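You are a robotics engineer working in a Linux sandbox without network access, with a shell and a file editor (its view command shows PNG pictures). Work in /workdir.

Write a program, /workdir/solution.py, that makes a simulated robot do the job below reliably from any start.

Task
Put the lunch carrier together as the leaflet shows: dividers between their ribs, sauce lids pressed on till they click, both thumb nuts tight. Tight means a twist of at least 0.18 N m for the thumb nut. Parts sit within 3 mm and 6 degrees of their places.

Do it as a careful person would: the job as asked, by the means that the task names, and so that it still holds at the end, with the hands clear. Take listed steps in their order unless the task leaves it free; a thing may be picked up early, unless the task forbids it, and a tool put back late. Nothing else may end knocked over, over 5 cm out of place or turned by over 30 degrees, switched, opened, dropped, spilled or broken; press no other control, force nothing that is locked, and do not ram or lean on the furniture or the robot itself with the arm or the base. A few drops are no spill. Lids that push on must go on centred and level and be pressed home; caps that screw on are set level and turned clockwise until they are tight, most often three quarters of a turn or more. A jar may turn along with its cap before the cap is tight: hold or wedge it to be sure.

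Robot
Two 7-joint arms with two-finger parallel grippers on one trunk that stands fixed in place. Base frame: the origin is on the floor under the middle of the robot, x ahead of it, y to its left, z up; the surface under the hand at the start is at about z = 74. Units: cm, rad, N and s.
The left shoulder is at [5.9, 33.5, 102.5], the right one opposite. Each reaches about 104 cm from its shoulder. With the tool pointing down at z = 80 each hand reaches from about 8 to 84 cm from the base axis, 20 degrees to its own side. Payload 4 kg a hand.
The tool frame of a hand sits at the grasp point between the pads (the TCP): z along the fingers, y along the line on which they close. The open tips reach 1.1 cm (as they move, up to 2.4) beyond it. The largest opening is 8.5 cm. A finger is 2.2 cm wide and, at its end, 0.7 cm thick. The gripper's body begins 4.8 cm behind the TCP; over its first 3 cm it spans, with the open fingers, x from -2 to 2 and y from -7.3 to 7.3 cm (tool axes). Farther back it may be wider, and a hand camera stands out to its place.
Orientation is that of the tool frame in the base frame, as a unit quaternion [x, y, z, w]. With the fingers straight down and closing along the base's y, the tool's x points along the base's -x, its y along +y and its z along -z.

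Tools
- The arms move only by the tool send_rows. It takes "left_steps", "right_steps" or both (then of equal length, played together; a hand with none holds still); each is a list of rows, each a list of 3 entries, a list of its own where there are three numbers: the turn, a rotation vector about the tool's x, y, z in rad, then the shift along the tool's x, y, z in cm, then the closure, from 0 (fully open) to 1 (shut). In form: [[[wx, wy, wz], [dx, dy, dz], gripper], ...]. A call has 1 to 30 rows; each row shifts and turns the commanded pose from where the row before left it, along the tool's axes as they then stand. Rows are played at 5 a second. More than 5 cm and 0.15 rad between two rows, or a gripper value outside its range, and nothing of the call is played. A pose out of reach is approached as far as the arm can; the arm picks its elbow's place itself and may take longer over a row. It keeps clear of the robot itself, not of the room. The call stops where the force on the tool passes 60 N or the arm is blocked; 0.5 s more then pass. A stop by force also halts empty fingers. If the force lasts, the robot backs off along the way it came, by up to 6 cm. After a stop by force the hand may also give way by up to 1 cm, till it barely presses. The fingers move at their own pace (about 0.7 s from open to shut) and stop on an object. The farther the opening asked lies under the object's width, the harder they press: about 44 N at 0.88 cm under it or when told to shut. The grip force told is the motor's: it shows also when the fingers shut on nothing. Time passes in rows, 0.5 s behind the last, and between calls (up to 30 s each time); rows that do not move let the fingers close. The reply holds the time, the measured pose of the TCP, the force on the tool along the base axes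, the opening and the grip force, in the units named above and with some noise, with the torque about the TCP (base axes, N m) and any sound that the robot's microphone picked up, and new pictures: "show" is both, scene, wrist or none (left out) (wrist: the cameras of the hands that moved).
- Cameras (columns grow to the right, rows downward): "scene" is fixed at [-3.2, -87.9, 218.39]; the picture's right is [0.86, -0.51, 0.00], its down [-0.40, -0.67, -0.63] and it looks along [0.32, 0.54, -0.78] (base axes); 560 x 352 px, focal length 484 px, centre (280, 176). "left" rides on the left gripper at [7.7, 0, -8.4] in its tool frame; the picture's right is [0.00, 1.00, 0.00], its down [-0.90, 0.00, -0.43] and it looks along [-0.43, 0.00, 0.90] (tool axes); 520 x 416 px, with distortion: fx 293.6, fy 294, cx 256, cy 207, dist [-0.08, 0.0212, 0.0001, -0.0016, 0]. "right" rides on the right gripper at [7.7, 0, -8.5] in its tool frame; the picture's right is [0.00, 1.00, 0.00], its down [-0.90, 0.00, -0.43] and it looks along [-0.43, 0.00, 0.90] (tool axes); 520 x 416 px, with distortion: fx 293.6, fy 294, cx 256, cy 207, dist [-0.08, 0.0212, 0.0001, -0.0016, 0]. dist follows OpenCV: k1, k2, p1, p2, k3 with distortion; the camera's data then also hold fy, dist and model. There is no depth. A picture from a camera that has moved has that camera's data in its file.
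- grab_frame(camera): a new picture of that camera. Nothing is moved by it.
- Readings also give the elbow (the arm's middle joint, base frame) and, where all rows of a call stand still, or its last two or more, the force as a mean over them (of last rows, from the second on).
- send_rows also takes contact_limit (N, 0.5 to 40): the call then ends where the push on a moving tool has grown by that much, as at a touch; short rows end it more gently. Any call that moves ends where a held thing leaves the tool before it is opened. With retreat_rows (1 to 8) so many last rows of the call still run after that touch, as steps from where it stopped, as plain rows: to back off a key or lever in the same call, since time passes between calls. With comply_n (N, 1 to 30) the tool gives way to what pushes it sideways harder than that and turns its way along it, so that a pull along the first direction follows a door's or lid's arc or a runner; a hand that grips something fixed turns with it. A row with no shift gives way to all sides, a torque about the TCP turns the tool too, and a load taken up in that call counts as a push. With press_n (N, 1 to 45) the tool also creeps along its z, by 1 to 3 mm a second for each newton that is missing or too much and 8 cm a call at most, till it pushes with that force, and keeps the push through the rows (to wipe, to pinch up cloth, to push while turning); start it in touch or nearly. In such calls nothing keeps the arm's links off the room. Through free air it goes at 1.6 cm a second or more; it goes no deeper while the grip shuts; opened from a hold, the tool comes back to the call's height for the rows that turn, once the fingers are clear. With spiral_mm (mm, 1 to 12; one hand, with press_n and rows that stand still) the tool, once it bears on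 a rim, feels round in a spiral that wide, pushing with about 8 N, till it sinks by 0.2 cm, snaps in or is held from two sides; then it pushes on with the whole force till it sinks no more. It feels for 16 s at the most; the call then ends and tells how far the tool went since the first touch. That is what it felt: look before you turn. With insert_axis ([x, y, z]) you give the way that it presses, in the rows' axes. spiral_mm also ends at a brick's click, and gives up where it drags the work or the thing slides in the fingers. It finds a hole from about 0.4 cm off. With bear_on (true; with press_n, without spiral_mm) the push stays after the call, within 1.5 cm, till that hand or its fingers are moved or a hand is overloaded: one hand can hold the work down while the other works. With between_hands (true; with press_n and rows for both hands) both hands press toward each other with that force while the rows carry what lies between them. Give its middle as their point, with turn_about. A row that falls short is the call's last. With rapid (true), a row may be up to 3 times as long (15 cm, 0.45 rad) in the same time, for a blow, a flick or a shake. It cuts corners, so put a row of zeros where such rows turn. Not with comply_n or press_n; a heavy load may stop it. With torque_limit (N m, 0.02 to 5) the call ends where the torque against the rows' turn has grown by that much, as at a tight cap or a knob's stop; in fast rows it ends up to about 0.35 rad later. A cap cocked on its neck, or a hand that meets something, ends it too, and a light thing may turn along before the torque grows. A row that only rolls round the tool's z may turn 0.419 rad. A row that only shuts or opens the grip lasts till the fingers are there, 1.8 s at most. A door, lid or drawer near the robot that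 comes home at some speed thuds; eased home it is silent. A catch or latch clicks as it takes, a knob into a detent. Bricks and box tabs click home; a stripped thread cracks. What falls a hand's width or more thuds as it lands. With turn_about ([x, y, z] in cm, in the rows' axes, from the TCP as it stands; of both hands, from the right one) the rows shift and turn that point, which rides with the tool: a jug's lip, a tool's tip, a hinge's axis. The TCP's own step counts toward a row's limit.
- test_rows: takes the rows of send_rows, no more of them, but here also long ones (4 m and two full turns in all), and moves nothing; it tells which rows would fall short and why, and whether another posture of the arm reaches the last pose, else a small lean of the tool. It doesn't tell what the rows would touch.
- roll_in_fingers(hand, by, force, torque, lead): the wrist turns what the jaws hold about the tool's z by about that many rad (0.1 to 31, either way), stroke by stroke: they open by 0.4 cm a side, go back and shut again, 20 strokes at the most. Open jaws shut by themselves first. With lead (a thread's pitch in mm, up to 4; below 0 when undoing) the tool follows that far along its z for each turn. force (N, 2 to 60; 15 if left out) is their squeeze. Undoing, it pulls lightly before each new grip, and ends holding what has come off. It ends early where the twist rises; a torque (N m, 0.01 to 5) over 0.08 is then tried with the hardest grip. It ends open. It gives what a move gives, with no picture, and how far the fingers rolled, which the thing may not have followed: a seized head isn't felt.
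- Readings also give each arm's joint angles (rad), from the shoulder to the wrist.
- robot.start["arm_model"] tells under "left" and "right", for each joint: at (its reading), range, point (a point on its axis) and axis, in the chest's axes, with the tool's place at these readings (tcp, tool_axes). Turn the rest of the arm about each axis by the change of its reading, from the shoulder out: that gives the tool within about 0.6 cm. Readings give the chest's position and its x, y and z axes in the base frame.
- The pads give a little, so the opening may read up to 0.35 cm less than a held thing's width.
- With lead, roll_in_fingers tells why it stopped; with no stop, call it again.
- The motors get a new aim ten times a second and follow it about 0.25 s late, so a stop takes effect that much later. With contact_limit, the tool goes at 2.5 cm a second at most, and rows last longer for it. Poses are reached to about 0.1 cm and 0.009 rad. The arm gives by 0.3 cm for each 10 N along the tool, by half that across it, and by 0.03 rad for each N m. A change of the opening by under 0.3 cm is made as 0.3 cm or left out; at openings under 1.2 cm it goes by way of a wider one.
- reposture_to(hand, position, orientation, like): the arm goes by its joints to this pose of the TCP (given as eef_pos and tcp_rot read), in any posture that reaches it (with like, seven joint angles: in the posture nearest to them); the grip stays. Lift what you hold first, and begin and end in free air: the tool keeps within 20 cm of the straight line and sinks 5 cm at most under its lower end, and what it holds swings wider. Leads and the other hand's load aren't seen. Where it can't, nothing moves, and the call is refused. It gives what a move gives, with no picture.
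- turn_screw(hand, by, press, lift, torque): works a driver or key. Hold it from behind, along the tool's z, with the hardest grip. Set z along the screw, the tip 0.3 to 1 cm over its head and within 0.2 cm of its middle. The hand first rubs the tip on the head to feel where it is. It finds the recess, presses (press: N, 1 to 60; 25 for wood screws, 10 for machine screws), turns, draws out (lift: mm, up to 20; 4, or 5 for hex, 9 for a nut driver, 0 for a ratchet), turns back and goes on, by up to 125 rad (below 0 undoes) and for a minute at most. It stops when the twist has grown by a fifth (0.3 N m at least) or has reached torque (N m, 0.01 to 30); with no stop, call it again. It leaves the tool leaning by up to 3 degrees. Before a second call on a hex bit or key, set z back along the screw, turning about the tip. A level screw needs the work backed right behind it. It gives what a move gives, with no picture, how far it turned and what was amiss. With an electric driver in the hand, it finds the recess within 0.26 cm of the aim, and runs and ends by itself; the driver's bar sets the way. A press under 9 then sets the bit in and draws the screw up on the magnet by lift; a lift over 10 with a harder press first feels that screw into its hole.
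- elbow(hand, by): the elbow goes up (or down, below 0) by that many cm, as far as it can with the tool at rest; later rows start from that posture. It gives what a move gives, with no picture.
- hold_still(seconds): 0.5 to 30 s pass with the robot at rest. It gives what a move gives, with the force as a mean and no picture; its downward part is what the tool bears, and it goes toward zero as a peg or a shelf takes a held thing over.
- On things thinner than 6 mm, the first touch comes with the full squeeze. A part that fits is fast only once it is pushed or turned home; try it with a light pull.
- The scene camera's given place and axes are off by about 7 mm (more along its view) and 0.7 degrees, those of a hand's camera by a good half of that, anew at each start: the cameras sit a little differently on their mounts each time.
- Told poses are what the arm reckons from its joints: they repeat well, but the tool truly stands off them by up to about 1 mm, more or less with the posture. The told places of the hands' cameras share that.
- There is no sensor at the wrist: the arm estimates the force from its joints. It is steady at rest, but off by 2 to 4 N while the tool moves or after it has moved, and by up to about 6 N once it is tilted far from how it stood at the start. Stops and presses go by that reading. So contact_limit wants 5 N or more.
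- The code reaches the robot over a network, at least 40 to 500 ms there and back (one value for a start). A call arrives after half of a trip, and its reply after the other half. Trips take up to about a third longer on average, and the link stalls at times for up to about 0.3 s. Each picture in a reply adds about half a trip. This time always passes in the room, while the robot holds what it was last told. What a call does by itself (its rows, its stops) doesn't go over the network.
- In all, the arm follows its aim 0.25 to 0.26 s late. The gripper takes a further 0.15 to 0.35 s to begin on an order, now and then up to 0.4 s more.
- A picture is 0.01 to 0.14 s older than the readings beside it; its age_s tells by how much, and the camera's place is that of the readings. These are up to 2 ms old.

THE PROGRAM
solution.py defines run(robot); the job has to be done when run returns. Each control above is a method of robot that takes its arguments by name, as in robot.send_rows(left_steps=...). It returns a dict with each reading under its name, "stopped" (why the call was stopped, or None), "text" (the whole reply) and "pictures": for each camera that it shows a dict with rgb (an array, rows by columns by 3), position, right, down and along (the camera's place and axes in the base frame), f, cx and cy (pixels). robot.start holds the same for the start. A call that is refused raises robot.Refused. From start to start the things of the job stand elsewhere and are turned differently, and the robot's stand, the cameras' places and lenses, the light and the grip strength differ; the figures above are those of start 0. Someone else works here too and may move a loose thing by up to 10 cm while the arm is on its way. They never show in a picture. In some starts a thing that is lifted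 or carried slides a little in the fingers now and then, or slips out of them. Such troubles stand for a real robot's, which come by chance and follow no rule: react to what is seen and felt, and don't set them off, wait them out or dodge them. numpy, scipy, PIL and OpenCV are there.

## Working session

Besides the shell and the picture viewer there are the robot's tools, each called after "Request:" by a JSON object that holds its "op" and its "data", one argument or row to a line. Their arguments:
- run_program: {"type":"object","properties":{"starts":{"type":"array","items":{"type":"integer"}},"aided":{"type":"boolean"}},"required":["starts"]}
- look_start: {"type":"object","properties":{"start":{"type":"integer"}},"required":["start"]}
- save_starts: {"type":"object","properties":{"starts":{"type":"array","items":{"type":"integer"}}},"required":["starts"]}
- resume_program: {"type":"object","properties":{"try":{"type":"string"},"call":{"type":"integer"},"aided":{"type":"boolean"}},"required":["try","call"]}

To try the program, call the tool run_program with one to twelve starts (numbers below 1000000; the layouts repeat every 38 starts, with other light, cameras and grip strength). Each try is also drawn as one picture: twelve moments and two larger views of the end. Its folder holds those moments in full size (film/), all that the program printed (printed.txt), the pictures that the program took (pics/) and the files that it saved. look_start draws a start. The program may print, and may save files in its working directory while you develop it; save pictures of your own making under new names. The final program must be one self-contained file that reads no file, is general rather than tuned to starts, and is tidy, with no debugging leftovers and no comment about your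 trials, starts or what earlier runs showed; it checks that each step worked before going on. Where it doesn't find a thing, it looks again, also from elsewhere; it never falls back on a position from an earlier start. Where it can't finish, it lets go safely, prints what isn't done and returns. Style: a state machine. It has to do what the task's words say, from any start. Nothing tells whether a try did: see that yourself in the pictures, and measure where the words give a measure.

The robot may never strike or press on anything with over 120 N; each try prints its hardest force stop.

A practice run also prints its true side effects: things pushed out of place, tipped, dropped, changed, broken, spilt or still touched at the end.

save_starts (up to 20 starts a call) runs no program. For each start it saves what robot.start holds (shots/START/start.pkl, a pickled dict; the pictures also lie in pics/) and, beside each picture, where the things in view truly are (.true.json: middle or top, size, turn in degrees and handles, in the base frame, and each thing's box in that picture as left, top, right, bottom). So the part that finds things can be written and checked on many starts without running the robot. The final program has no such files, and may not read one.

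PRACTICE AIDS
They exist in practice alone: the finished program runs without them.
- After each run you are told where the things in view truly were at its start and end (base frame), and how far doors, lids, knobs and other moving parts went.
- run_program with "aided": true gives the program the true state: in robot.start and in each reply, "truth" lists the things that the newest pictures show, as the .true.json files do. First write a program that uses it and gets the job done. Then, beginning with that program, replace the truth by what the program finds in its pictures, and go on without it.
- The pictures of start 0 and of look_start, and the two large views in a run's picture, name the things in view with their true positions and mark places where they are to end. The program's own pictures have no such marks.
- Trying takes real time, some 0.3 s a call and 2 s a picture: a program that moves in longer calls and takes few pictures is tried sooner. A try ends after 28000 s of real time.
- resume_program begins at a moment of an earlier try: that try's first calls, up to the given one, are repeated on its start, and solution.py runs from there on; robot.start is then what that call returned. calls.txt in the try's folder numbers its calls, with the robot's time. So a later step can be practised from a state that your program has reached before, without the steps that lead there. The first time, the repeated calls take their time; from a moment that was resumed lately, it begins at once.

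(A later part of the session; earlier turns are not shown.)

```bash
cd /workdir && cat src/g_plan.py src/d_fit.py
```

```text
# ---------------------------------------------------------------- grips, seats and ways

class Grip:
    """How a kind of part is held: its width there, the openings before and after, and the
    places (x, y, z, yaw) of the finger tips on it, the preferred ones first."""

    def __init__(self, width, opening, release, places, squeeze=0.0, over_floor=False):
        self.width, self.opening, self.release, self.places = width, opening, release, places
        self.squeeze, self.over_floor = squeeze, over_floor

    def grasps(self):
        """Poses of the tool in the part's frame, each with a cost."""
        for lean in (0, -5, 5, -10, 10, -15, 15, -22, 22):
            lift = 1.1 * abs(math.sin(lean * DEG)) * self.over_floor
            for k, (x, y, z, yaw) in enumerate(self.places):
                tool = tool_pose((x, y, z + lift), yaw * DEG, lean * DEG) @ level(z=-tip_reach(self.width))
                yield tool, abs(lean) / 4 + 0.3 * k


def on_wall(angle, yaw):
    return (*(5.15 * heading((90 + angle) * DEG))[:2], 3.3, angle + yaw)


GRIPS = dict(
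    frame=Grip(0.76, 3.0, 2.8, [(ROD_X, 0, 15.8, 90), (ROD_X, 0, 15.8, -90)]),
    pot=Grip(0.4, 2.6, 1.4, [on_wall(angle, yaw) for angle in (0, 20, -20) for yaw in (0, 180)]),
    divider=Grip(0.29, 1.8, 1.3, [(-1.5, 0, z, 0) for z in (1.4, 1.8, 2.2)]),
    lid=Grip(1.97, 3.8, 2.9, [(0, 0, 0.5, 0)], over_floor=True),
    cup=Grip(0.7, 1.9, 1.4, [(0, 1.63, 0.8, 0), (0, 1.63, 0.8, 180)], over_floor=True),
    cap=Grip(4.15, 5.8, 4.7, [(0.3, 0, 0.3, 0)], squeeze=3.6, over_floor=True),
    bar=Grip(1.52, 3.6, 2.6, [(0, 0, 2.8, 0)]),
    nut=Grip(2.45, 4.4, 3.4, [(0, 0, 0.4, 0)], over_floor=True))


def turns(kind):
    """The turns about its own axis that leave a part of this kind as it is."""
    return [level(yaw=angle * DEG) for angle in range(0, 360, 15 if kind in ROUND else 180)]


class Seat:
    """Where a part is to be let go: on a base part, or on the table if there is none.

    The part first meets its base `entry` cm higher up.  At a loose seat it is left to drop the rest.
    A part that is screwed on is turned by `swing` to either side.
    """

    def __init__(self, base, offset, entry, cost=0.0, loose=False, swing=0.0):
        self.base, self.offset, self.entry, self.cost, self.loose, self.swing = base, offset, entry, cost, loose, swing

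    @property
    def goal(self):
        if self.base is None:
            return self.offset
        height = self.offset[2, 3] + self.entry
        return level(*apply(self.base.T, UP * height) - UP * height, yaw_of(self.base.T)) @ self.offset


def best_end(arm, obstacles, kind, seats, grasp, gap, start, least=0.1):
    """Cost, seat and turn for the best way to have the part at one of the seats with this grasp."""
    best = None
    for seat, turn in itertools.product(seats, turns(kind)):
        T = seat.goal @ turn
        rise = max(seat.entry + 2, TABLE + ROD_TOP + 1.5 - T[2, 3] if seat.base else 0)
        cost = seat.cost + 0.3 * arm.effort(start, T @ grasp, 100, 1.0)
        tools = [T @ level(yaw=angle) @ grasp for angle in {-seat.swing, 0.0, seat.swing}]
        if (best and cost > best[0]) or not all(map(arm.reaches, [*tools, T @ level(z=rise) @ grasp])):
            continue
        tools += [T @ level(z=h) @ grasp for h in (0.7, 1.5, 3, 5, 7.5, 10, 13)]
        room = min(obstacles.clearance(tool, gap) for tool in tools)
        cost += 0.5 / min(max(room, 0.1), 2.0) + 30 * max(0.1 - room, 0)
        if room > least and (best is None or cost < best[0]):
            best = cost, seat, turn
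    return best


class Task:
    """Taking one part to one of its seats, with the arm and the grasp that suit best."""

    def __init__(self, scene, arms, part, seats):
        self.part, self.seats, self.grip = part, seats, GRIPS[part.kind]
        self.cost, self.arm, self.grasp = math.inf, None, None
        self.gripped, self.held, self.seat, self.turn, self.misses = None, None, None, None, 0
        obstacles, lying = scene.obstacles(part), [Seat(None, part.T, 2.0)]
        for (grasp, cost), arm in itertools.product(self.grip.grasps(), arms):
            cost += 0.05 * np.linalg.norm(part.T[:2, 3] - arm.shoulder[:2])
            if cost > self.cost or (part.kind == "nut" and seats[0].base and grasp[2, 2] > -0.999):
                continue
            pick = best_end(arm, obstacles, part.kind, lying, grasp, self.grip.opening, arm.parking)
            drop = pick and best_end(arm, obstacles, part.kind, seats, grasp, self.grip.release,
                                     part.T @ pick[2] @ grasp)
            if drop and cost + pick[0] + drop[0] < self.cost:
                self.cost, self.arm, self.grasp = cost + pick[0] + drop[0], arm, pick[2] @ grasp

    @property
    def load(self):
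        return self.part.shape, self.held

    def tool_at(self, height):
        """The tool's pose when the held part is this high over its seat."""
        return self.seat.goal @ self.turn @ level(z=height) @ inv(self.held)

    def height(self):
        """How high the held part is over its seat."""
        return (inv(self.seat.goal) @ self.arm.tool @ self.held)[2, 3]


def brace(arm, obstacles, nut):
    """The leaning pose in which the arm can hold a nut with the most room round the hand."""
    best = (0.2, None)
    for yaw, lean in itertools.product(range(0, 360, 15), (-35, -25, 25, 35)):
        tips = nut.T[:3, 3] + UP * (0.35 + 1.1 * math.sin(abs(lean) * DEG))
        tool = tool_pose(tips, yaw * DEG, lean * DEG) @ level(z=-tip_reach(GRIPS["nut"].width))
        if arm.reaches(tool, 0.5) and arm.reaches(raised(tool, 5)):
            room = min(min(each.clearance(raised(tool, h), 4.0) for h in (0, 2.5, 5)) * weight for each, weight in obstacles)
            best = max(best, (room, tool), key=lambda entry: entry[0])
    log("  brace", best[0], best[1] is not None and desc(best[1] @ pose(matrix=DOWN)))  #dbg
    if best[1] is None:
        raise Setback("the other hand cannot hold the carrier")
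    return best[1]


def hang(tool, load):
    """How far the finger tips or the load reach below the TCP."""
    if load is None:
        return 2.5
    return max(2.5, tool[2, 3] - apply(tool @ load[1], load[0].balls)[:, 2].min())


def flight(arm, obstacles, start, target, load, floor):
    """The two ends of the lowest clear level way from over the start to over the target."""
    lowest = max(start[2, 3], target[2, 3], floor + max(hang(start, load), hang(target, load)))
    for height in np.arange(lowest, lowest + 40):
        A, B = (arm.drawn_in(raised(T, height - T[2, 3])) for T in (start, target))
        way = arm.between(A, B, np.linspace(0, 1, math.ceil(arm.effort(A, B, 1.5, 0.15)) + 2))
        if all(obstacles.clearance(T, max(arm.gap, arm.asked), load) > 1.2 for T in way):
            return A, B
    raise Setback("there is no clear way")


def plumb(arm, T, over):
    """A stop between T and a pose over it that keeps the way upright as long as the arm reaches."""
    heights = [h for h in np.arange(over[2, 3] - T[2, 3], 0, -0.5) if arm.reaches(raised(T, h))]
    return [raised(T, heights[0])] if heights and apart(T, over) > 0.2 else []


def way(arm, obstacles, start, target, load, floor):
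    """The stops on the way to the target: up, across and down."""
    A, B = flight(arm, obstacles, start, target, load, floor)
    stops = [start, *plumb(arm, start, A), A, B, *plumb(arm, target, B)]
    return [T for before, T in zip(stops, stops[1:])
            if min(arm.effort(before, T, 0.3, 0.02), arm.effort(T, target, 0.3, 0.02)) > 1] + [target]


def low_way(scene, arm, part, target, load):
    """The stops for carrying a part to the carrier: low and round other things, and up only beside it."""
    obstacles, carrier, best = scene.obstacles(part), scene.of("frame")[0].T, None
    floor, radius = TABLE + 4, 9.5 + part.shape.box[1, 0]
    if apart(part.T, carrier) > radius:
        for angle in np.arange(-105, 106, 21) * DEG:
            foot = level(*(carrier[:3, 3] + radius * heading(angle))[:2], floor)
            foot = moved(target, foot[:3, 3] - (target @ load[1])[:3, 3])
            if arm.reaches(foot) and arm.reaches(raised(foot, target[2, 3] - foot[2, 3])):
                end = flight(arm, obstacles, arm.tool, foot, load, floor)[1]
                cost = end[2, 3] + 0.2 * apart(arm.tool, foot)
                if best is None or cost < best[0]:
                    best = cost, end
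    if best is None or best[1][2, 3] > target[2, 3] - 3:
        return way(arm, obstacles, arm.tool, target, load, floor)
    return way(arm, obstacles, arm.tool, best[1], load, floor) + way(arm, obstacles, best[1], target, load, floor)


def vantage(scene, arm, part, over, task=None):
    """A pose near the given one from which the camera learns the most about a part."""
    carried = [task.part] if task else []
    obstacles, others = scene.obstacles(*carried), scene.near(part.T, part, *carried)
    gap = max(arm.gap, arm.asked)

    def knowledge(tool):
        spot = Viewpoint(arm.camera, tool, gap, [(task.part.shape, tool @ task.held)] if task else [])
        J = Trace(spot, part.shape, part.T, others).motion(part.T[:3, 3] + UP * part.shape.box[1, 2])
        return J.T @ J

    known, best = knowledge(over) + np.diag([1, 1, 100, 1e4, 1e4, 10]), None
    clear = max(0.0, TABLE + ROD_TOP + 1.5 + hang(over, task and task.load) - over[2, 3]) * part.built
    for x, y, z in itertools.product((-6, -3, 0, 3, 6), (-8, -4, 0, 4, 8), (0.5, 3.5)):
        tool = arm.drawn_in(raised(over, clear + z) @ level(x, y))
        if arm.reaches(tool) and obstacles.clearance(tool, gap, task and task.load) > 1.2:
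            doubt = np.diag(np.linalg.inv(known + knowledge(tool)))
            cost = (doubt @ (1, 1, 0.3, 0, 0, 40 * (part.kind not in ROUND))) * (1 + math.hypot(x, y) / 30)
            if best is None or cost < best[0]:
                best = cost, tool
    return best[1] if best else arm.drawn_in(raised(over, clear + 3))


# ---------------------------------------------------------------- fitting shapes to pictures

PIXEL_NOISE = 1.5
FOUND, SEEN = 0.42, 0.3


def traces(views, shape, T, others=(), groups=None):
    found = (Trace(view, shape, T, others, groups) for view in views)
    return [trace for trace in found if len(trace) >= 4]


def grid(reach, step):
    """All shifts within the given reach along x, y and z."""
    axes = [step * np.arange(-round(r / step), round(r / step) + 1) for r in reach]
    return np.stack(np.meshgrid(*axes), -1).reshape(-1, 3)


def search(views, shape, starts, shifts, blur, others=(), groups=None):
    """The pose whose edges agree best with the views, among all shifts of the starting poses."""
    best, best_score = starts[0], -np.inf
    for T in starts:
        seen = traces(views, shape, T, others, groups)
        if seen:
            score = sum(trace.votes(shifts, blur) for trace in seen) / (sum(map(len, seen)) + 20)
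            if score.max() > best_score:
                best, best_score = moved(T, shifts[score.argmax()]), score.max()
    return best


class Fit:
    """A part's pose refined on the views' edges.

    The spread tells how far the pose may be from the prior: sideways, in height, tilt and yaw.
    The support is the share of the visible samples that then lie on an edge.
    """

    def __init__(self, views, shape, T, spread, others=(), groups=None, prior=None, widths=(3, 2, 1.5, 1, 1)):
        prior = T if prior is None else prior
        stiffness = np.array(spread, float)[[0, 0, 1, 2, 2, 3]] ** -2
        for width in np.repeat(widths, 2):
            error = np.hstack([prior[:3, 3] - T[:3, 3], rotvec(prior @ inv(T))])
            normal, pull = np.diag(stiffness), stiffness * error
            trust, names = [np.zeros(0)], [np.zeros(0, str)]
            for trace in traces(views, shape, T, others, groups):
                offset, weight = trace.match(width)
                J = trace.motion(T[:3, 3]) / PIXEL_NOISE
                normal += J.T @ (J * weight[:, None])
                pull += J.T @ (weight * offset) / PIXEL_NOISE
                trust.append(weight)
                names.append(trace.group)
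            step = np.linalg.solve(normal, pull)
            T = moved(T, step[:3], step[3:])
        self.T, self.trust, self.names = T, np.concatenate(trust), np.concatenate(names)
        self.doubt = np.sqrt(np.diag(np.linalg.inv(normal)))

    def support(self, *groups):
        trust = self.trust[np.isin(self.names, groups)] if groups else self.trust
        return float(trust.sum() / (len(trust) + 4))

    def lacks(self, group):
        """True if these edges should be in plain view, and are not there."""
        return (self.names == group).sum() > 15 and self.support(group) < 0.15


def slid(held, x, z, pitch):
    """A part's pose in the hand after a slide and a turn between the pads."""
    return level(x, 0, z + 1.5) @ pose(matrix=rot(Y * pitch)) @ level(z=-1.5) @ held


def find_held(view, kind, held, others):
    """A held part's pose in the hand, or None if the picture doesn't bear out any."""
    shape, spread = SHAPES[kind], (0.15, 0.1, 0.03, 0.03)
    fit = Fit([view], shape, view.tool @ held, spread, others)
    axis = level(*held[:2, 3]) if kind == "pot" else level()
    rolls = np.arange(-24, 24.1, 1.5) if kind in ("pot", "frame") else [0]
    starts = [view.tool @ slid(axis @ level(yaw=roll * DEG) @ inv(axis) @ held, 0, 0, pitch * DEG)
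              for pitch in (-8, -4, 0, 4, 8) for roll in rolls]
    shifts = grid((0.2 if kind in ("pot", "cup") else 1.2, 0.1, 1.4), 0.1) @ view.tool[:3, :3].T
    other = Fit([view], shape, search([view], shape, starts, shifts, 2.0, others), (0.3, 0.3, 0.05, 0.05), others)
    log("     sup", fit.support(), other.support(), len(fit.trust), len(other.trust))  #dbg
    if other.support() > fit.support() + 0.07:
        fit = other
    show([view], shape, fit.T, others)  #dbg
    if fit.support() > SEEN:
        return inv(view.tool) @ fit.T
    return held if len(fit.trust) < 15 else None


def find_held_divider(view, held, others):
    """The same for a divider, which the camera sees edge on.

    Its corners show as the two ends of a green streak and as a change of shade along it.
    """
    corners = np.array([(x * (4.87 - 0.13 * (z == 0)), 0, z) for x in (-1, 1) for z in (0, DIVIDER_TOP)])
    pixels = view.project(apply(view.tool @ held, corners))
    column = round(pixels[:, 0].mean())
    band = cv2.blur(view.lab[:, column - 12:column + 13], (3, 1))
    light, red, _ = band[np.arange(len(band)), band[..., 1].argmin(1)].T
    green = -red > 5 + 0.14 * light
    rows = np.flatnonzero(np.convolve(green, np.ones(9), "same") * green > 4.5)
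    if len(rows) < 20:
        return None
    ends = np.array([rows[0] - 0.5, rows[-1] + 0.5])
    tip = apply(view.tool @ held, corners[pixels[:, 1].argmin()] + np.outer((-0.5, 0, 0.5), Y))
    usable = np.array([view.shows(tip, others).all(), True])
    log("     ends", ends - (pixels[:, 1].min(), pixels[:, 1].max()), usable)  #dbg
    if np.abs(ends - (pixels[:, 1].min(), pixels[:, 1].max()))[usable].max() < 2.2:
        return held
    shade = np.abs(np.gradient(light)) * (np.convolve(green, np.ones(9), "same") > 8.5)
    shade = np.minimum(cv2.dilate(shade, np.ones((3, 1))).ravel() / 2.5, 1.0)
    shifts, best = grid((1.6, 0, 1.6), 0.04), (12.0, None)
    for pitch in np.arange(-25, 25.1) * DEG:
        points = apply(slid(held, 0, 0, pitch), corners)
        seen = view.project(apply(view.tool, points + shifts[:, None]))[..., 1]
        inner = seen[:, np.linalg.norm(points - view.camera.mount[:3, 3], axis=1).argmin()]
        cost = ((np.stack([seen.min(1), seen.max(1)], 1) - ends) ** 2).sum(1) + (shifts ** 2).sum(1) / 0.5 \
            + abs(pitch) / (4 * DEG) - 4 * np.interp(inner, np.arange(len(shade)), shade)
        if cost.min() < best[0]:
            best = cost.min(), slid(held, *shifts[cost.argmin(), ::2], pitch)
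    return best[1] if usable.all() else None


def finger_view(views):
    """A view in the tool frame in which the dark open fingers stand out against a bright blur."""
    merged = View(views[0].camera, np.percentile([view.rgb for view in views], 85, axis=0), np.eye(4), views[0].gap)
    merged.fingers = []
    return merged


def calibrate_on_fingers(fingers):
    """Shifts the camera on its tool to where it sees its own fingers.  Returns the support."""
    for reach, step, blur in ((1.5, 0.15, 3.0), (0.4, 0.05, 1.5)):
        T = search([fingers], OPEN_HAND, [np.eye(4)], grid((reach, reach, 1.4 * reach), step), blur)
        fingers.camera.mount = inv(T) @ fingers.camera.mount
    fit = Fit([fingers], OPEN_HAND, np.eye(4), (1, 1, 1e-5, 1e-5))
    fingers.camera.mount = inv(fit.T) @ fingers.camera.mount
    return fit.support()


def calibrate_on_parts(fingers, views, items):
    """Adjusts the camera's mount together with the poses of the (shape, pose) items it has seen."""
    camera, poses = fingers.camera, [T for _, T in items]
    stiffness = np.array([1.0] * 3 + [0.02 ** -2] * 3 + [1, 1, 1, 100, 100, 100] * len(items))
    for width in (3, 3, 2, 2, 1.5, 1.5, 1.2, 1.2):
        normal, pull = np.diag(stiffness), np.zeros(len(stiffness))
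        seen = [(Trace(fingers, OPEN_HAND, np.eye(4)), None, 4.0)]
        for k, (shape, _) in enumerate(items):
            others = [(other, T) for j, ((other, _), T) in enumerate(zip(items, poses))
                      if j != k and apart(T, poses[k]) < 18]
            seen += [(trace, k, 1.0) for trace in traces(views, shape, poses[k], others)]
        for trace, k, share in seen:
            offset, weight = trace.match(width)
            J = np.zeros((len(trace), len(stiffness)))
            J[:, :6] = -trace.motion(trace.view.place[:3, 3]) @ np.kron(np.eye(2), trace.view.tool[:3, :3])
            if k is not None:
                J[:, 6 * k + 6:6 * k + 12] = trace.motion(poses[k][:3, 3])
            normal += J.T @ (J * (share * weight)[:, None])
            pull += J.T @ (share * weight * offset)
        step = np.linalg.solve(normal, pull).reshape(-1, 2, 3)
        camera.mount = moved(camera.mount, *step[0])
        poses = [moved(T, *change) for T, change in zip(poses, step[1:])]
```

```bash
cd /workdir && cat src/e_find.py; cat harness.py build.py exp/r.py ed.py lg.sh
```

```text
# ---------------------------------------------------------------- finding parts

class Stack:
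    """The edges of several views, carried onto level planes in a box of space and averaged there.

    An edge that truly lies in one of the planes lands on the same spot from all views.
    """
    CELL, LAYER = 0.25, 0.4

    def __init__(self, views, low, high):
        self.low = np.array(low, float)
        size = np.ceil(np.subtract(high, low)[:2]).astype(int)
        heights = np.arange(low[2], high[2] + self.LAYER, self.LAYER)
        x, y = np.meshgrid(*(start + 0.375 + np.arange(count) for start, count in zip(low, size)), indexing="ij")
        self.field = np.zeros((len(heights), *(4 * size), 2), np.float32)
        for layer, z in zip(self.field, heights):
            points, count = np.stack([x, y, 0 * x + z], -1), 0.5
            for view in views:
                seen = view.shows(points.reshape(-1, 3)).reshape(x.shape)
                if seen.any():
                    pixel = view.project(points)
                    flow = [unit(view.project(points + 0.01 * axis) - pixel) for axis in (X, Y)]
                    seen, pixel, along_x, along_y = (cv2.resize(a.astype(np.float32), None, fx=4, fy=4)
                                                     for a in (seen, pixel, *flow))
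                    layer += self.carried(sample(view.field(1.5), pixel), along_x, along_y) * seen[..., None]
                    count = count + seen[..., None]
            layer /= count

    @staticmethod
    def carried(field, along_x, along_y):
        """Doubled edge normals of the picture as doubled normals in the plane."""
        power, angle = cv2.cartToPolar(field[..., 0], field[..., 1])
        cos, sin = np.cos(angle / 2), np.sin(angle / 2)
        x, y = (along[..., 0] * cos + along[..., 1] * sin for along in (along_x, along_y))
        return np.stack([x * x - y * y, 2 * x * y], -1) * (np.minimum(power, 1) / (x * x + y * y + 1e-6))[..., None]

    def peaks(self, shape, turns, floors, count):
        """The likeliest poses of a shape that has one of the turns and rests on one of the floors."""
        margin, (layers, rows, columns, _) = 40, self.field.shape
        padded = np.pad(np.moveaxis(self.field, 3, 0), ((0, 0), (0, 0), (margin, margin), (margin, margin)))
        best, choice, poses = np.full((rows, columns), -1, np.float32), np.zeros((rows, columns), int), []
        for turn in turns:
            point, _, visible = outline(shape, turn.T @ UP * 200)
            point, tangent = point @ turn.T, shape.tangent @ turn.T
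            usable = np.flatnonzero(visible & (np.abs(tangent[:, 2]) < 0.75) & (np.linalg.norm(point, axis=1) < 9.5))
            usable = usable[::len(usable) // 70 + 1]
            normals = -doubled(unit(tangent[usable, :2])).astype(np.float32)
            for floor in floors:
                T = pose(UP * (floor - shape.lowest(turn)), turn)
                cells = np.rint((point[usable] + UP * (T[2, 3] - self.low[2])) / (self.CELL, self.CELL, self.LAYER))
                score = np.zeros((rows, columns), np.float32)
                for (i, j, k), (a, b) in zip(cells.astype(int) + (margin, margin, 0), normals):
                    window = padded[:, min(max(k, 0), layers - 1), i:i + rows, j:j + columns]
                    score += a * window[0] + b * window[1]
                score /= len(usable) + 4
                choice[score > best] = len(poses)
                best = np.maximum(best, score)
                poses.append(T)
        tops = np.argwhere(best == cv2.dilate(best, np.ones((11, 11), np.uint8)))
        tops = sorted(tops, key=lambda cell: -best[tuple(cell)])[:count]
        self.scores = [best[tuple(cell)] for cell in tops]  #dbg
        return [moved(poses[choice[i, j]], (self.low[0] + i * self.CELL, self.low[1] + j * self.CELL, 0)) for i, j in tops]


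def colour_of(views, shape, T, others=()):
    """The Lab colour of the skin where the views meet it most squarely, clear of reflections."""
    points, outward = apply(T, shape.skin), unit(shape.skin - shape.box.mean(0)) @ T[:3, :3].T
    colours, facing = [np.array([[50.0, 0.0, 0.0]])], [[-1.0]]
    for view in views:
        seen = view.shows(points, [(shape, T), *others])
        colours.append(sample(view.lab, view.project(points)[None])[0][seen])
        facing.append((unit(view.place[:3, 3] - points) * outward).sum(1)[seen])
    facing = np.hstack(facing)
    return np.median(np.vstack(colours)[facing >= np.percentile(facing, 70)], axis=0)


def hue(colour):
    return math.atan2(colour[2], colour[1]) / DEG


def colour_suits(kind, colour):
    chroma = math.hypot(*colour[1:])
    if kind == "divider":
        return chroma > 20 and 94 < hue(colour) < 160
    if kind in ("cup", "cap"):
        return chroma > 30 and 30 < hue(colour) < 98
    return kind != "nut" or (colour[0] < 40 and chroma < 14)


def polish(views, shape, T, others):
    """A fit from a rough pose."""
    near = [view for view in views if view.shows(apply(T, shape.skin)).any()]
    starts = [moved(T, turn=UP * angle * DEG) for angle in (-3, 0, 3)]
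    T = search(near, shape, starts, grid((0.4, 0.4, 0.6), 0.2), 1.5, others)
    return Fit(near, shape, T, (1, 1, 0.15, 0.1), others, widths=(4, 3, 2, 1.5, 1.2))


ROUND = ("lid", "cup", "cap", "nut")


def spins(kind, step):
    """The turns about its own axis that a part of this kind can be told apart by."""
    return [np.eye(3)] if kind in ROUND else [rot(UP * angle * DEG) for angle in np.arange(0, 180, step)]


def attitudes(kind):
    """All the ways a fallen part may lie."""
    if kind in ("divider", "bar"):
        return [spin @ rot(Y * pitch * DEG) @ rot(X * roll * DEG) for spin in spins(kind, 5)
                for pitch in (-20, -8, 0, 8, 20) for roll in (-90, -65, -35, 0, 35, 65, 90, 180)]
    leans = [(lean * DEG, math.ceil(1 + 24 * math.sin(lean * DEG))) for lean in range(0, 181, 15)]
    return [rot(heading(2 * math.pi * k / count) * lean) for lean, count in leans for k in range(count)]


# ---------------------------------------------------------------- what is known of the table

STOCK = dict(frame=1, pot=3, lid=3, bar=1, divider=2, cup=2, cap=2, nut=2)
TABLE, BOARD = 74.0, 0.8
AREA = np.array([(36.0, -52.0, TABLE), (92.0, 78.0, TABLE + 7)])


class Part:
    def __init__(self, kind, T, tint=None):
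        self.kind, self.shape, self.T, self.tint = kind, SHAPES[kind], T, tint
        self.colour, self.built, self.lost = None, False, False

    @property
    def middle(self):
        return apply(self.T, self.shape.box.mean(0))

    @property
    def bottom(self):
        return self.T[2, 3] + self.shape.lowest(self.T[:3, :3])

    def __str__(self):
        return f"{self.colour} {self.kind}" if self.colour else self.kind


class Scene:
    """The parts with their poses, and where the table is flat."""

    def __init__(self):
        self.parts, self.rough, self.hull, self.back = [], None, None, AREA[1, 0]

    def of(self, kind):
        return [part for part in self.parts if part.kind == kind]

    def near(self, T, *without):
        return [(p.shape, p.T) for p in self.parts if p not in without and not p.lost and apart(p.T, T) < 22]

    def obstacles(self, *without):
        return Obstacles([(p.shape, p.T) for p in self.parts if p not in without], self.back)

    def candidates(self, views, poses, kind, count, *without):
        """New parts of this kind at some of the rough poses, with their support, the best first."""
        found, known = [], [p for p in self.parts if p not in without and not p.lost]
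        for T in poses:
            part, others = Part(kind, T), self.near(T, *without)
            if len(found) < count and not any(self.same_place(part, other) for other in known) \
                    and colour_suits(kind, colour_of(views, part.shape, T, others)):
                if kind == "pot" and tilt_of(T) > 0:
                    starts = [T @ pose(matrix=spin) for spin in spins(kind, 4)]
                    T = search(views, part.shape, starts, grid((0.3, 0.3, 0.3), 0.3), 2.0, others, ["ear"])
                fit = polish(views, part.shape, T, others)
                found.append((fit.support(), Part(kind, fit.T, colour_of(views, part.shape, fit.T, others))))
        found.sort(key=lambda entry: -entry[0])
        log("    candidates", kind, [f"{s:.2f} {desc(p.T)}" for s, p in found[:4]])  #dbg
        return [(support, part) for support, part in found if colour_suits(kind, part.tint)
                and not any(self.same_place(part, other) for other in known)]

    @staticmethod
    def same_place(part, other):
        if other.kind in ("pot", "frame") and part.kind in ("divider", "cup", "cap", "nut"):
            return False
        offset = part.middle - other.middle
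        return math.hypot(*offset[:2]) < 1.6 and abs(offset[2]) < (1.2 if other.built else 3)

    def take_stock(self, views, kinds, least):
        """Finds the parts of these kinds anew, all over the table."""
        self.parts, stack = [], Stack(views, *AREA)
        for kind in kinds:
            poses = stack.peaks(SHAPES[kind], spins(kind, 4), (TABLE, TABLE + BOARD), 40)
            for support, part in self.candidates(views, poses, kind, STOCK[kind] + 2):
                if support > least and len(self.of(kind)) < STOCK[kind] \
                        and not any(self.same_place(part, other) for other in self.parts):
                    self.parts.append(part)
        power = np.linalg.norm(stack.field[:3], axis=3).max(0)
        self.rough = (power > 0.38).astype(np.uint8)

    def missing(self):
        return [kind for kind, count in STOCK.items() if len(self.of(kind)) < count]

    def settle_stock(self):
        """Names the parts by their colours, and takes the ground among them for the work."""
        *pale, red = sorted(self.of("pot"), key=lambda part: part.tint[1])
        blue, white = sorted(pale, key=lambda part: part.tint[0] + part.tint[2])
        blue.colour, white.colour, red.colour = "blue", "white", "red"
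        for kind in ("cup", "cap"):
            orange, yellow = sorted(self.of(kind), key=lambda part: hue(part.tint))
            orange.colour, yellow.colour = "orange", "yellow"
        self.hull = cv2.convexHull(np.float32([part.T[:2, 3] for part in self.parts]))
        self.back = max(apply(part.T, part.shape.balls)[:, 0].max() for part in self.parts) + 2
        for part in self.parts:
            if part.kind in ROUND or part.kind == "frame":
                i, j = self.cells(part.T[:3, 3])
                cv2.circle(self.rough, (int(j), int(i)), int((part.shape.box[1, 0] + 1.4) / Stack.CELL), 0, -1)
        _, labels, stats, _ = cv2.connectedComponentsWithStats(self.rough)
        self.rough[np.hypot(stats[:, 2], stats[:, 3])[labels] * Stack.CELL < 7] = 0

    @staticmethod
    def cells(points):
        return np.rint((points - AREA[0])[..., :2] / Stack.CELL).astype(int).T

    def flat_spots(self, shape, yaws):
        """Poses at which the shape would stand on flat ground, each with its room from any step."""
        room = cv2.distanceTransform(1 - self.rough, cv2.DIST_L2, 5) * Stack.CELL
        foot = shape.balls[shape.balls[:, 2] < 1.7]
        for x, y in itertools.product(*(np.arange(low + 9, high - 9) for low, high in AREA.T[:2])):
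            centre = room[tuple(self.cells(np.array([x, y, 0])))]
            if centre > shape.box[1, 1] and cv2.pointPolygonTest(self.hull, (x, y), True) > -1:
                for T in (level(x, y, TABLE, yaw) for yaw in yaws):
                    if room[tuple(self.cells(apply(T, foot)))].min() > 0.5:
                        yield T, centre

    def refit(self, part, views, reach, spread, *without):
        """Fits a part near where it is thought to be, and moves it there if the pictures bear that out."""
        others = self.near(part.T, part, *without)
        angles = [0] if part.kind in ROUND else np.arange(-3, 3.1, 1.5) * reach * DEG
        starts = [moved(part.T, turn=UP * angle) for angle in angles]
        T = search(views, part.shape, starts, grid((reach, reach, 0), reach / 8), 1.5, others)
        fit = Fit(views, part.shape, T, spread, others, prior=part.T)
        log("  refit", part, desc(fit.T), "moved", (fit.T - part.T)[:3, 3], "sup", fit.support(), len(fit.trust), fit.doubt[:3])  #dbg
        show(views, part.shape, fit.T, others)  #dbg
        if fit.support() > SEEN:
            part.T, part.lost = fit.T, False
        return fit

    def carry_along(self, before, after, *without):
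        """Moves all that is built as one of its parts has moved on the table."""
        change = level(*after[:2, 3], 0, yaw_of(after)) @ inv(level(*before[:2, 3], 0, yaw_of(before)))
        for part in self.parts:
            if part.built and part not in without:
                part.T = change @ part.T

    def review(self, views, *without):
        """Notes which of the loose parts in view are no longer at their places, and looks for them."""
        gone = []
        for part in self.parts:
            if not (part.built or part in without):
                others = self.near(part.T, part, *without)
                skin = apply(part.T, part.shape.skin)
                clear = [view for view in views if view.shows(skin, others).mean() > 0.85]
                if clear and Fit(clear, part.shape, part.T, (0.3, 0.3, 0.03, 0.03), others).support() < SEEN:
                    gone.append(part)
        for part in gone:
            log("  gone", part, desc(part.T))  #dbg
            part.lost = True
        for part in gone:
            self.locate(part, views, 14, False, *without)

    def locate(self, part, views, reach, fallen, *without):
        """Searches for a loose part round where it last was.  True if it is found."""
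        low, high = part.T[:3, 3] - reach - 6, part.T[:3, 3] + reach + 6
        stack = Stack(views, (*low[:2], TABLE), (*high[:2], TABLE + (26 if fallen else 7)))
        poses = stack.peaks(part.shape, spins(part.kind, 4), (TABLE, TABLE + BOARD), 12)
        found = self.candidates(views, poses, part.kind, 3, part, *without)
        if fallen:
            floors = {TABLE, TABLE + BOARD, *(round(p.T[2, 3] + p.shape.box[1, 2], 1) for p in self.parts
                                              if p.built and p.kind != "frame")}
            poses = stack.peaks(part.shape, attitudes(part.kind), sorted(floors), 12)
            found += self.candidates(views, poses, part.kind, 5, part, *without)
        for support, new in sorted(found, key=lambda entry: -entry[0]):
            alike = min(self.of(part.kind), key=lambda p: np.linalg.norm((p.tint - new.tint) * (0.3, 1, 1)))
            if support > FOUND and (alike is part or not part.colour):
                part.T, part.lost = new.T, False
                log("  located", part, desc(part.T), support)  #dbg
                show(views, part.shape, part.T, self.near(part.T, part, *without))  #dbg
                return True
        return False

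    def locate_carrier(self, views, *without):
        """Searches for the carrier by its topmost round part, then for its rods.  True if it is found."""
        frame = self.of("frame")[0]
        top = max((p for p in self.parts if p.built and p.kind in ("frame", "pot", "lid")), key=lambda p: p.T[2, 3])
        stack = Stack(views, top.T[:3, 3] - (20, 20, 0), top.T[:3, 3] + (20, 20, 6))
        best, best_support = None, FOUND
        for T in stack.peaks(top.shape, spins(top.kind, 4), [top.T[2, 3]], 3):
            fit = polish(views, top.shape, T, [])
            if fit.support() > best_support and abs(fit.T[2, 3] - top.T[2, 3]) < 0.4:
                best, best_support = fit.T, fit.support()
        if best is None:
            return False
        before = frame.T
        self.carry_along(before, level(*best[:2, 3], 0, yaw_of(before)))
        before = frame.T
        starts = [moved(before, turn=UP * angle * DEG) for angle in np.arange(-90, 90, 1.5)]
        others = [(p.shape, p.T) for p in self.parts if p.built and p is not frame]
        self.carry_along(before, search(views, frame.shape, starts, grid((0.2, 0.2, 0), 0.1), 1.5, others))
        log("  carrier", desc(frame.T))  #dbg
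        return True


# ================= dev harness
import pickle as _pk, os as _os, time as _tm, traceback as _tb
np.set_printoptions(precision=2, suppress=True, linewidth=200)
DEV = {}
_S = dict(calls=0, views=[], log=None, shown=0, live=False, truths=[])
KIND = {'lunch carrier frame': 'frame', 'enamel pot': 'pot', 'steel pot lid': 'lid', 'pot divider': 'divider', 'sauce cup': 'cup', 'sauce lid': 'cap', 'handle bar': 'bar', 'thumb nut': 'nut'}
def kind_of(n):
    for k, v in KIND.items():
        if n.endswith(k): return v
def true_parts(T):
    return [(kind_of(t['name']), level(t['centre'][0], t['centre'][1], t['foot_top_z'][0], t['yaw'] * DEG), t['name']) for t in T if kind_of(t['name'])]
def desc(T): return f'{T[0,3]:.2f},{T[1,3]:.2f},{T[2,3]:.2f} yaw {yaw_of(T)/DEG:.1f} tilt {tilt_of(T)/DEG:.1f}'
def log(*a):
    if not _S['live']:
        if DEV.get('echo'): print(*a)
        return
    with open('log.txt', 'a') as f: print(f"[{_S['calls']}]", *[round(x, 2) if isinstance(x, float) else x for x in a], file=f)
def record(arm, view):
    view.call = _S['calls']
    if _S['live']:
        with open('views.pk', 'ab') as f: _pk.dump(dict(call=_S['calls'], hand=arm.name, tool=view.tool, gap=view.gap, mount=arm.camera.mount, truth=arm.reply.get('truth')), f)
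def show(views, shape, T, others=(), tag=''):
    if _S['live']:
        with open('fits.pk', 'ab') as f:
            nm = {id(s): k for k, s in SHAPES.items()}
            _pk.dump(dict(call=_S['calls'], views=[(v.call, [(nm[id(s)], P) for s, P in v.load]) for v in views], kind=nm[id(shape)], T=T, others=[(nm[id(s)], P) for s, P in others], tag=tag), f)
class _P(_pk.Pickler):
    def persistent_id(s, o):
        if isinstance(o, _Robot): return 'robot'
        if isinstance(o, Shape): return 'S' + [k for k, v in SHAPES.items() if v is o][0]
        if isinstance(o, type) and o.__name__ in globals() and globals()[o.__name__] is o and o.__module__ == __name__: return 'C' + o.__name__
        if isinstance(o, dict) and 'pictures' in o: return 'reply'
        if isinstance(o, View): return 'none'
class _U(_pk.Unpickler):
    def persistent_load(s, i):
        if i == 'none': return None
        return s.robot if i == 'robot' else s.robot.start if i == 'reply' else SHAPES[i[1:]] if i[0] == 'S' else globals()[i[1:]]
def checkpoint(job, tag, **extra):
    if _S['live']:
        with open(f"ck_{_S['calls']}.pk", 'wb') as f: _P(f).dump((job, extra))
        log('CHECKPOINT', tag)
def restore(robot, path):
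    u = _U(open(path, 'rb')); u.robot = robot
    job, extra = u.load()
    _S['calls'] = int(path.split('_')[-1][:-3])
    return job, extra
class _Robot:
    def __init__(s, r): s._r = r; s.start = r.start; s.Refused = r.Refused
    def __getattr__(s, n):
        f = getattr(s._r, n)
        def call(*a, **k):
            r = f(*a, **k); _S['calls'] += 1
            h = k.get('hand') or ('left' if 'left_steps' in k else 'right')
            if r.get('stopped') and 'as much as was asked' not in r['stopped']: log('   STOP', n, r['stopped'])
            with open('moves.txt', 'a') as o: print(f"[{_S['calls']}]", n, h, len(k.get(h + '_steps', [])), {x: y for x, y in k.items() if 'steps' not in x and x != 'hand'}, r[h + '_eef_pos'], 'F', r[h + '_wrist_force'], 'T', r[h + '_ft_torque'], 'gap', r[h + '_finger_gap'], r[h + '_grasp_force'], r.get('stopped') or '', '|', ' '.join(l for l in r['text'].splitlines() if not l.startswith(('left', 'right', 'chest', 'time_s', 'stop', 'truth'))), file=o)
            for key in r:
                if not (key.startswith(('left', 'right', 'chest', 'stops so far')) or key in ('stopped', 'text', 'time_s', 'pictures', 'truth')) and not key.startswith('stopped'): log('   KEY', key[:200], str(r[key])[:200])
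            return r
        return call
_final_run = globals().get('run')
def run(robot):
    _S['live'] = True
    robot = _Robot(robot); t0 = _tm.time()
    try:
        if 'script' in DEV:
            g = dict(globals()); exec(open('/workdir/exp/' + DEV['script'] + '.py').read(), g); g['main'](robot)
        else: _final_run(robot)
    except Exception:
        log(_tb.format_exc()); print(_tb.format_exc()[-600:])
    log('END real', _tm.time() - t0, 'cpu', _tm.process_time())
"""build.py            -> lib.py (with #dbg lines, plus harness)
   build.py dev [k=v]  -> also solution.py = dev build
   build.py final      -> solution.py without #dbg lines and harness"""
import glob,sys,re
src=''.join(open(f).read() for f in sorted(glob.glob('/workdir/src/*.py')))
dev=src+open('/workdir/harness.py').read()
open('/workdir/lib.py','w').write(dev)
if 'dev' in sys.argv:
    extra=''.join(f'\nDEV[{a.split("=")[0]!r}]={a.split("=",1)[1]!r}' for a in sys.argv if '=' in a)
    open('/workdir/solution.py','w').write(dev+extra+'\n')
if 'final' in sys.argv:
    open('/workdir/solution.py','w').write(''.join(l for l in src.splitlines(True) if not l.rstrip().endswith('#dbg')))
def main(robot):
    job,_=restore(robot,'/workdir/runs/'+DEV['ck'].replace(':','/ck_')+'.pk')
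    for arm in job.arms: arm.read(robot.start)
    job.setbacks=0
    if not hasattr(job,'tightened'):
        job.tightened=0
        if job.task and job.task.part.kind=='nut': job.task.seats=job.seats('nut',None); job.task.seat=job.task.seats[0]
    job.run(getattr(job,DEV['state']))
B,C,D,E,F,G,H=['/workdir/src/'+n+'.py' for n in 'b_shapes c_edges d_fit e_find f_arm g_plan h_job'.split()]
def sub(p,a,b,n=1):
    s=open(p).read(); assert s.count(a)>=1,(p,a); open(p,'w').write(s.replace(a,b) if n==0 else s.replace(a,b,n))
def between(p,a,b,new):
    s=open(p).read(); i=s.index(a); j=s.index(b,i+1) if b else len(s); open(p,'w').write(s[:i]+new+s[j:])
#!/bin/bash
# lg.sh RUN from to [regex-exclude]
awk -v a=${2:-0} -v b=${3:-99999} '{n=substr($1,2)+0; if(n>=a&&n<=b)print}' runs/$1*/log.txt | grep -vE "CHECKPOINT|     sup |STATE (fetch|grasp|release|choose|lower|carry|check)|mount${4:+|$4}" | cut -c1-${W:-170}
```

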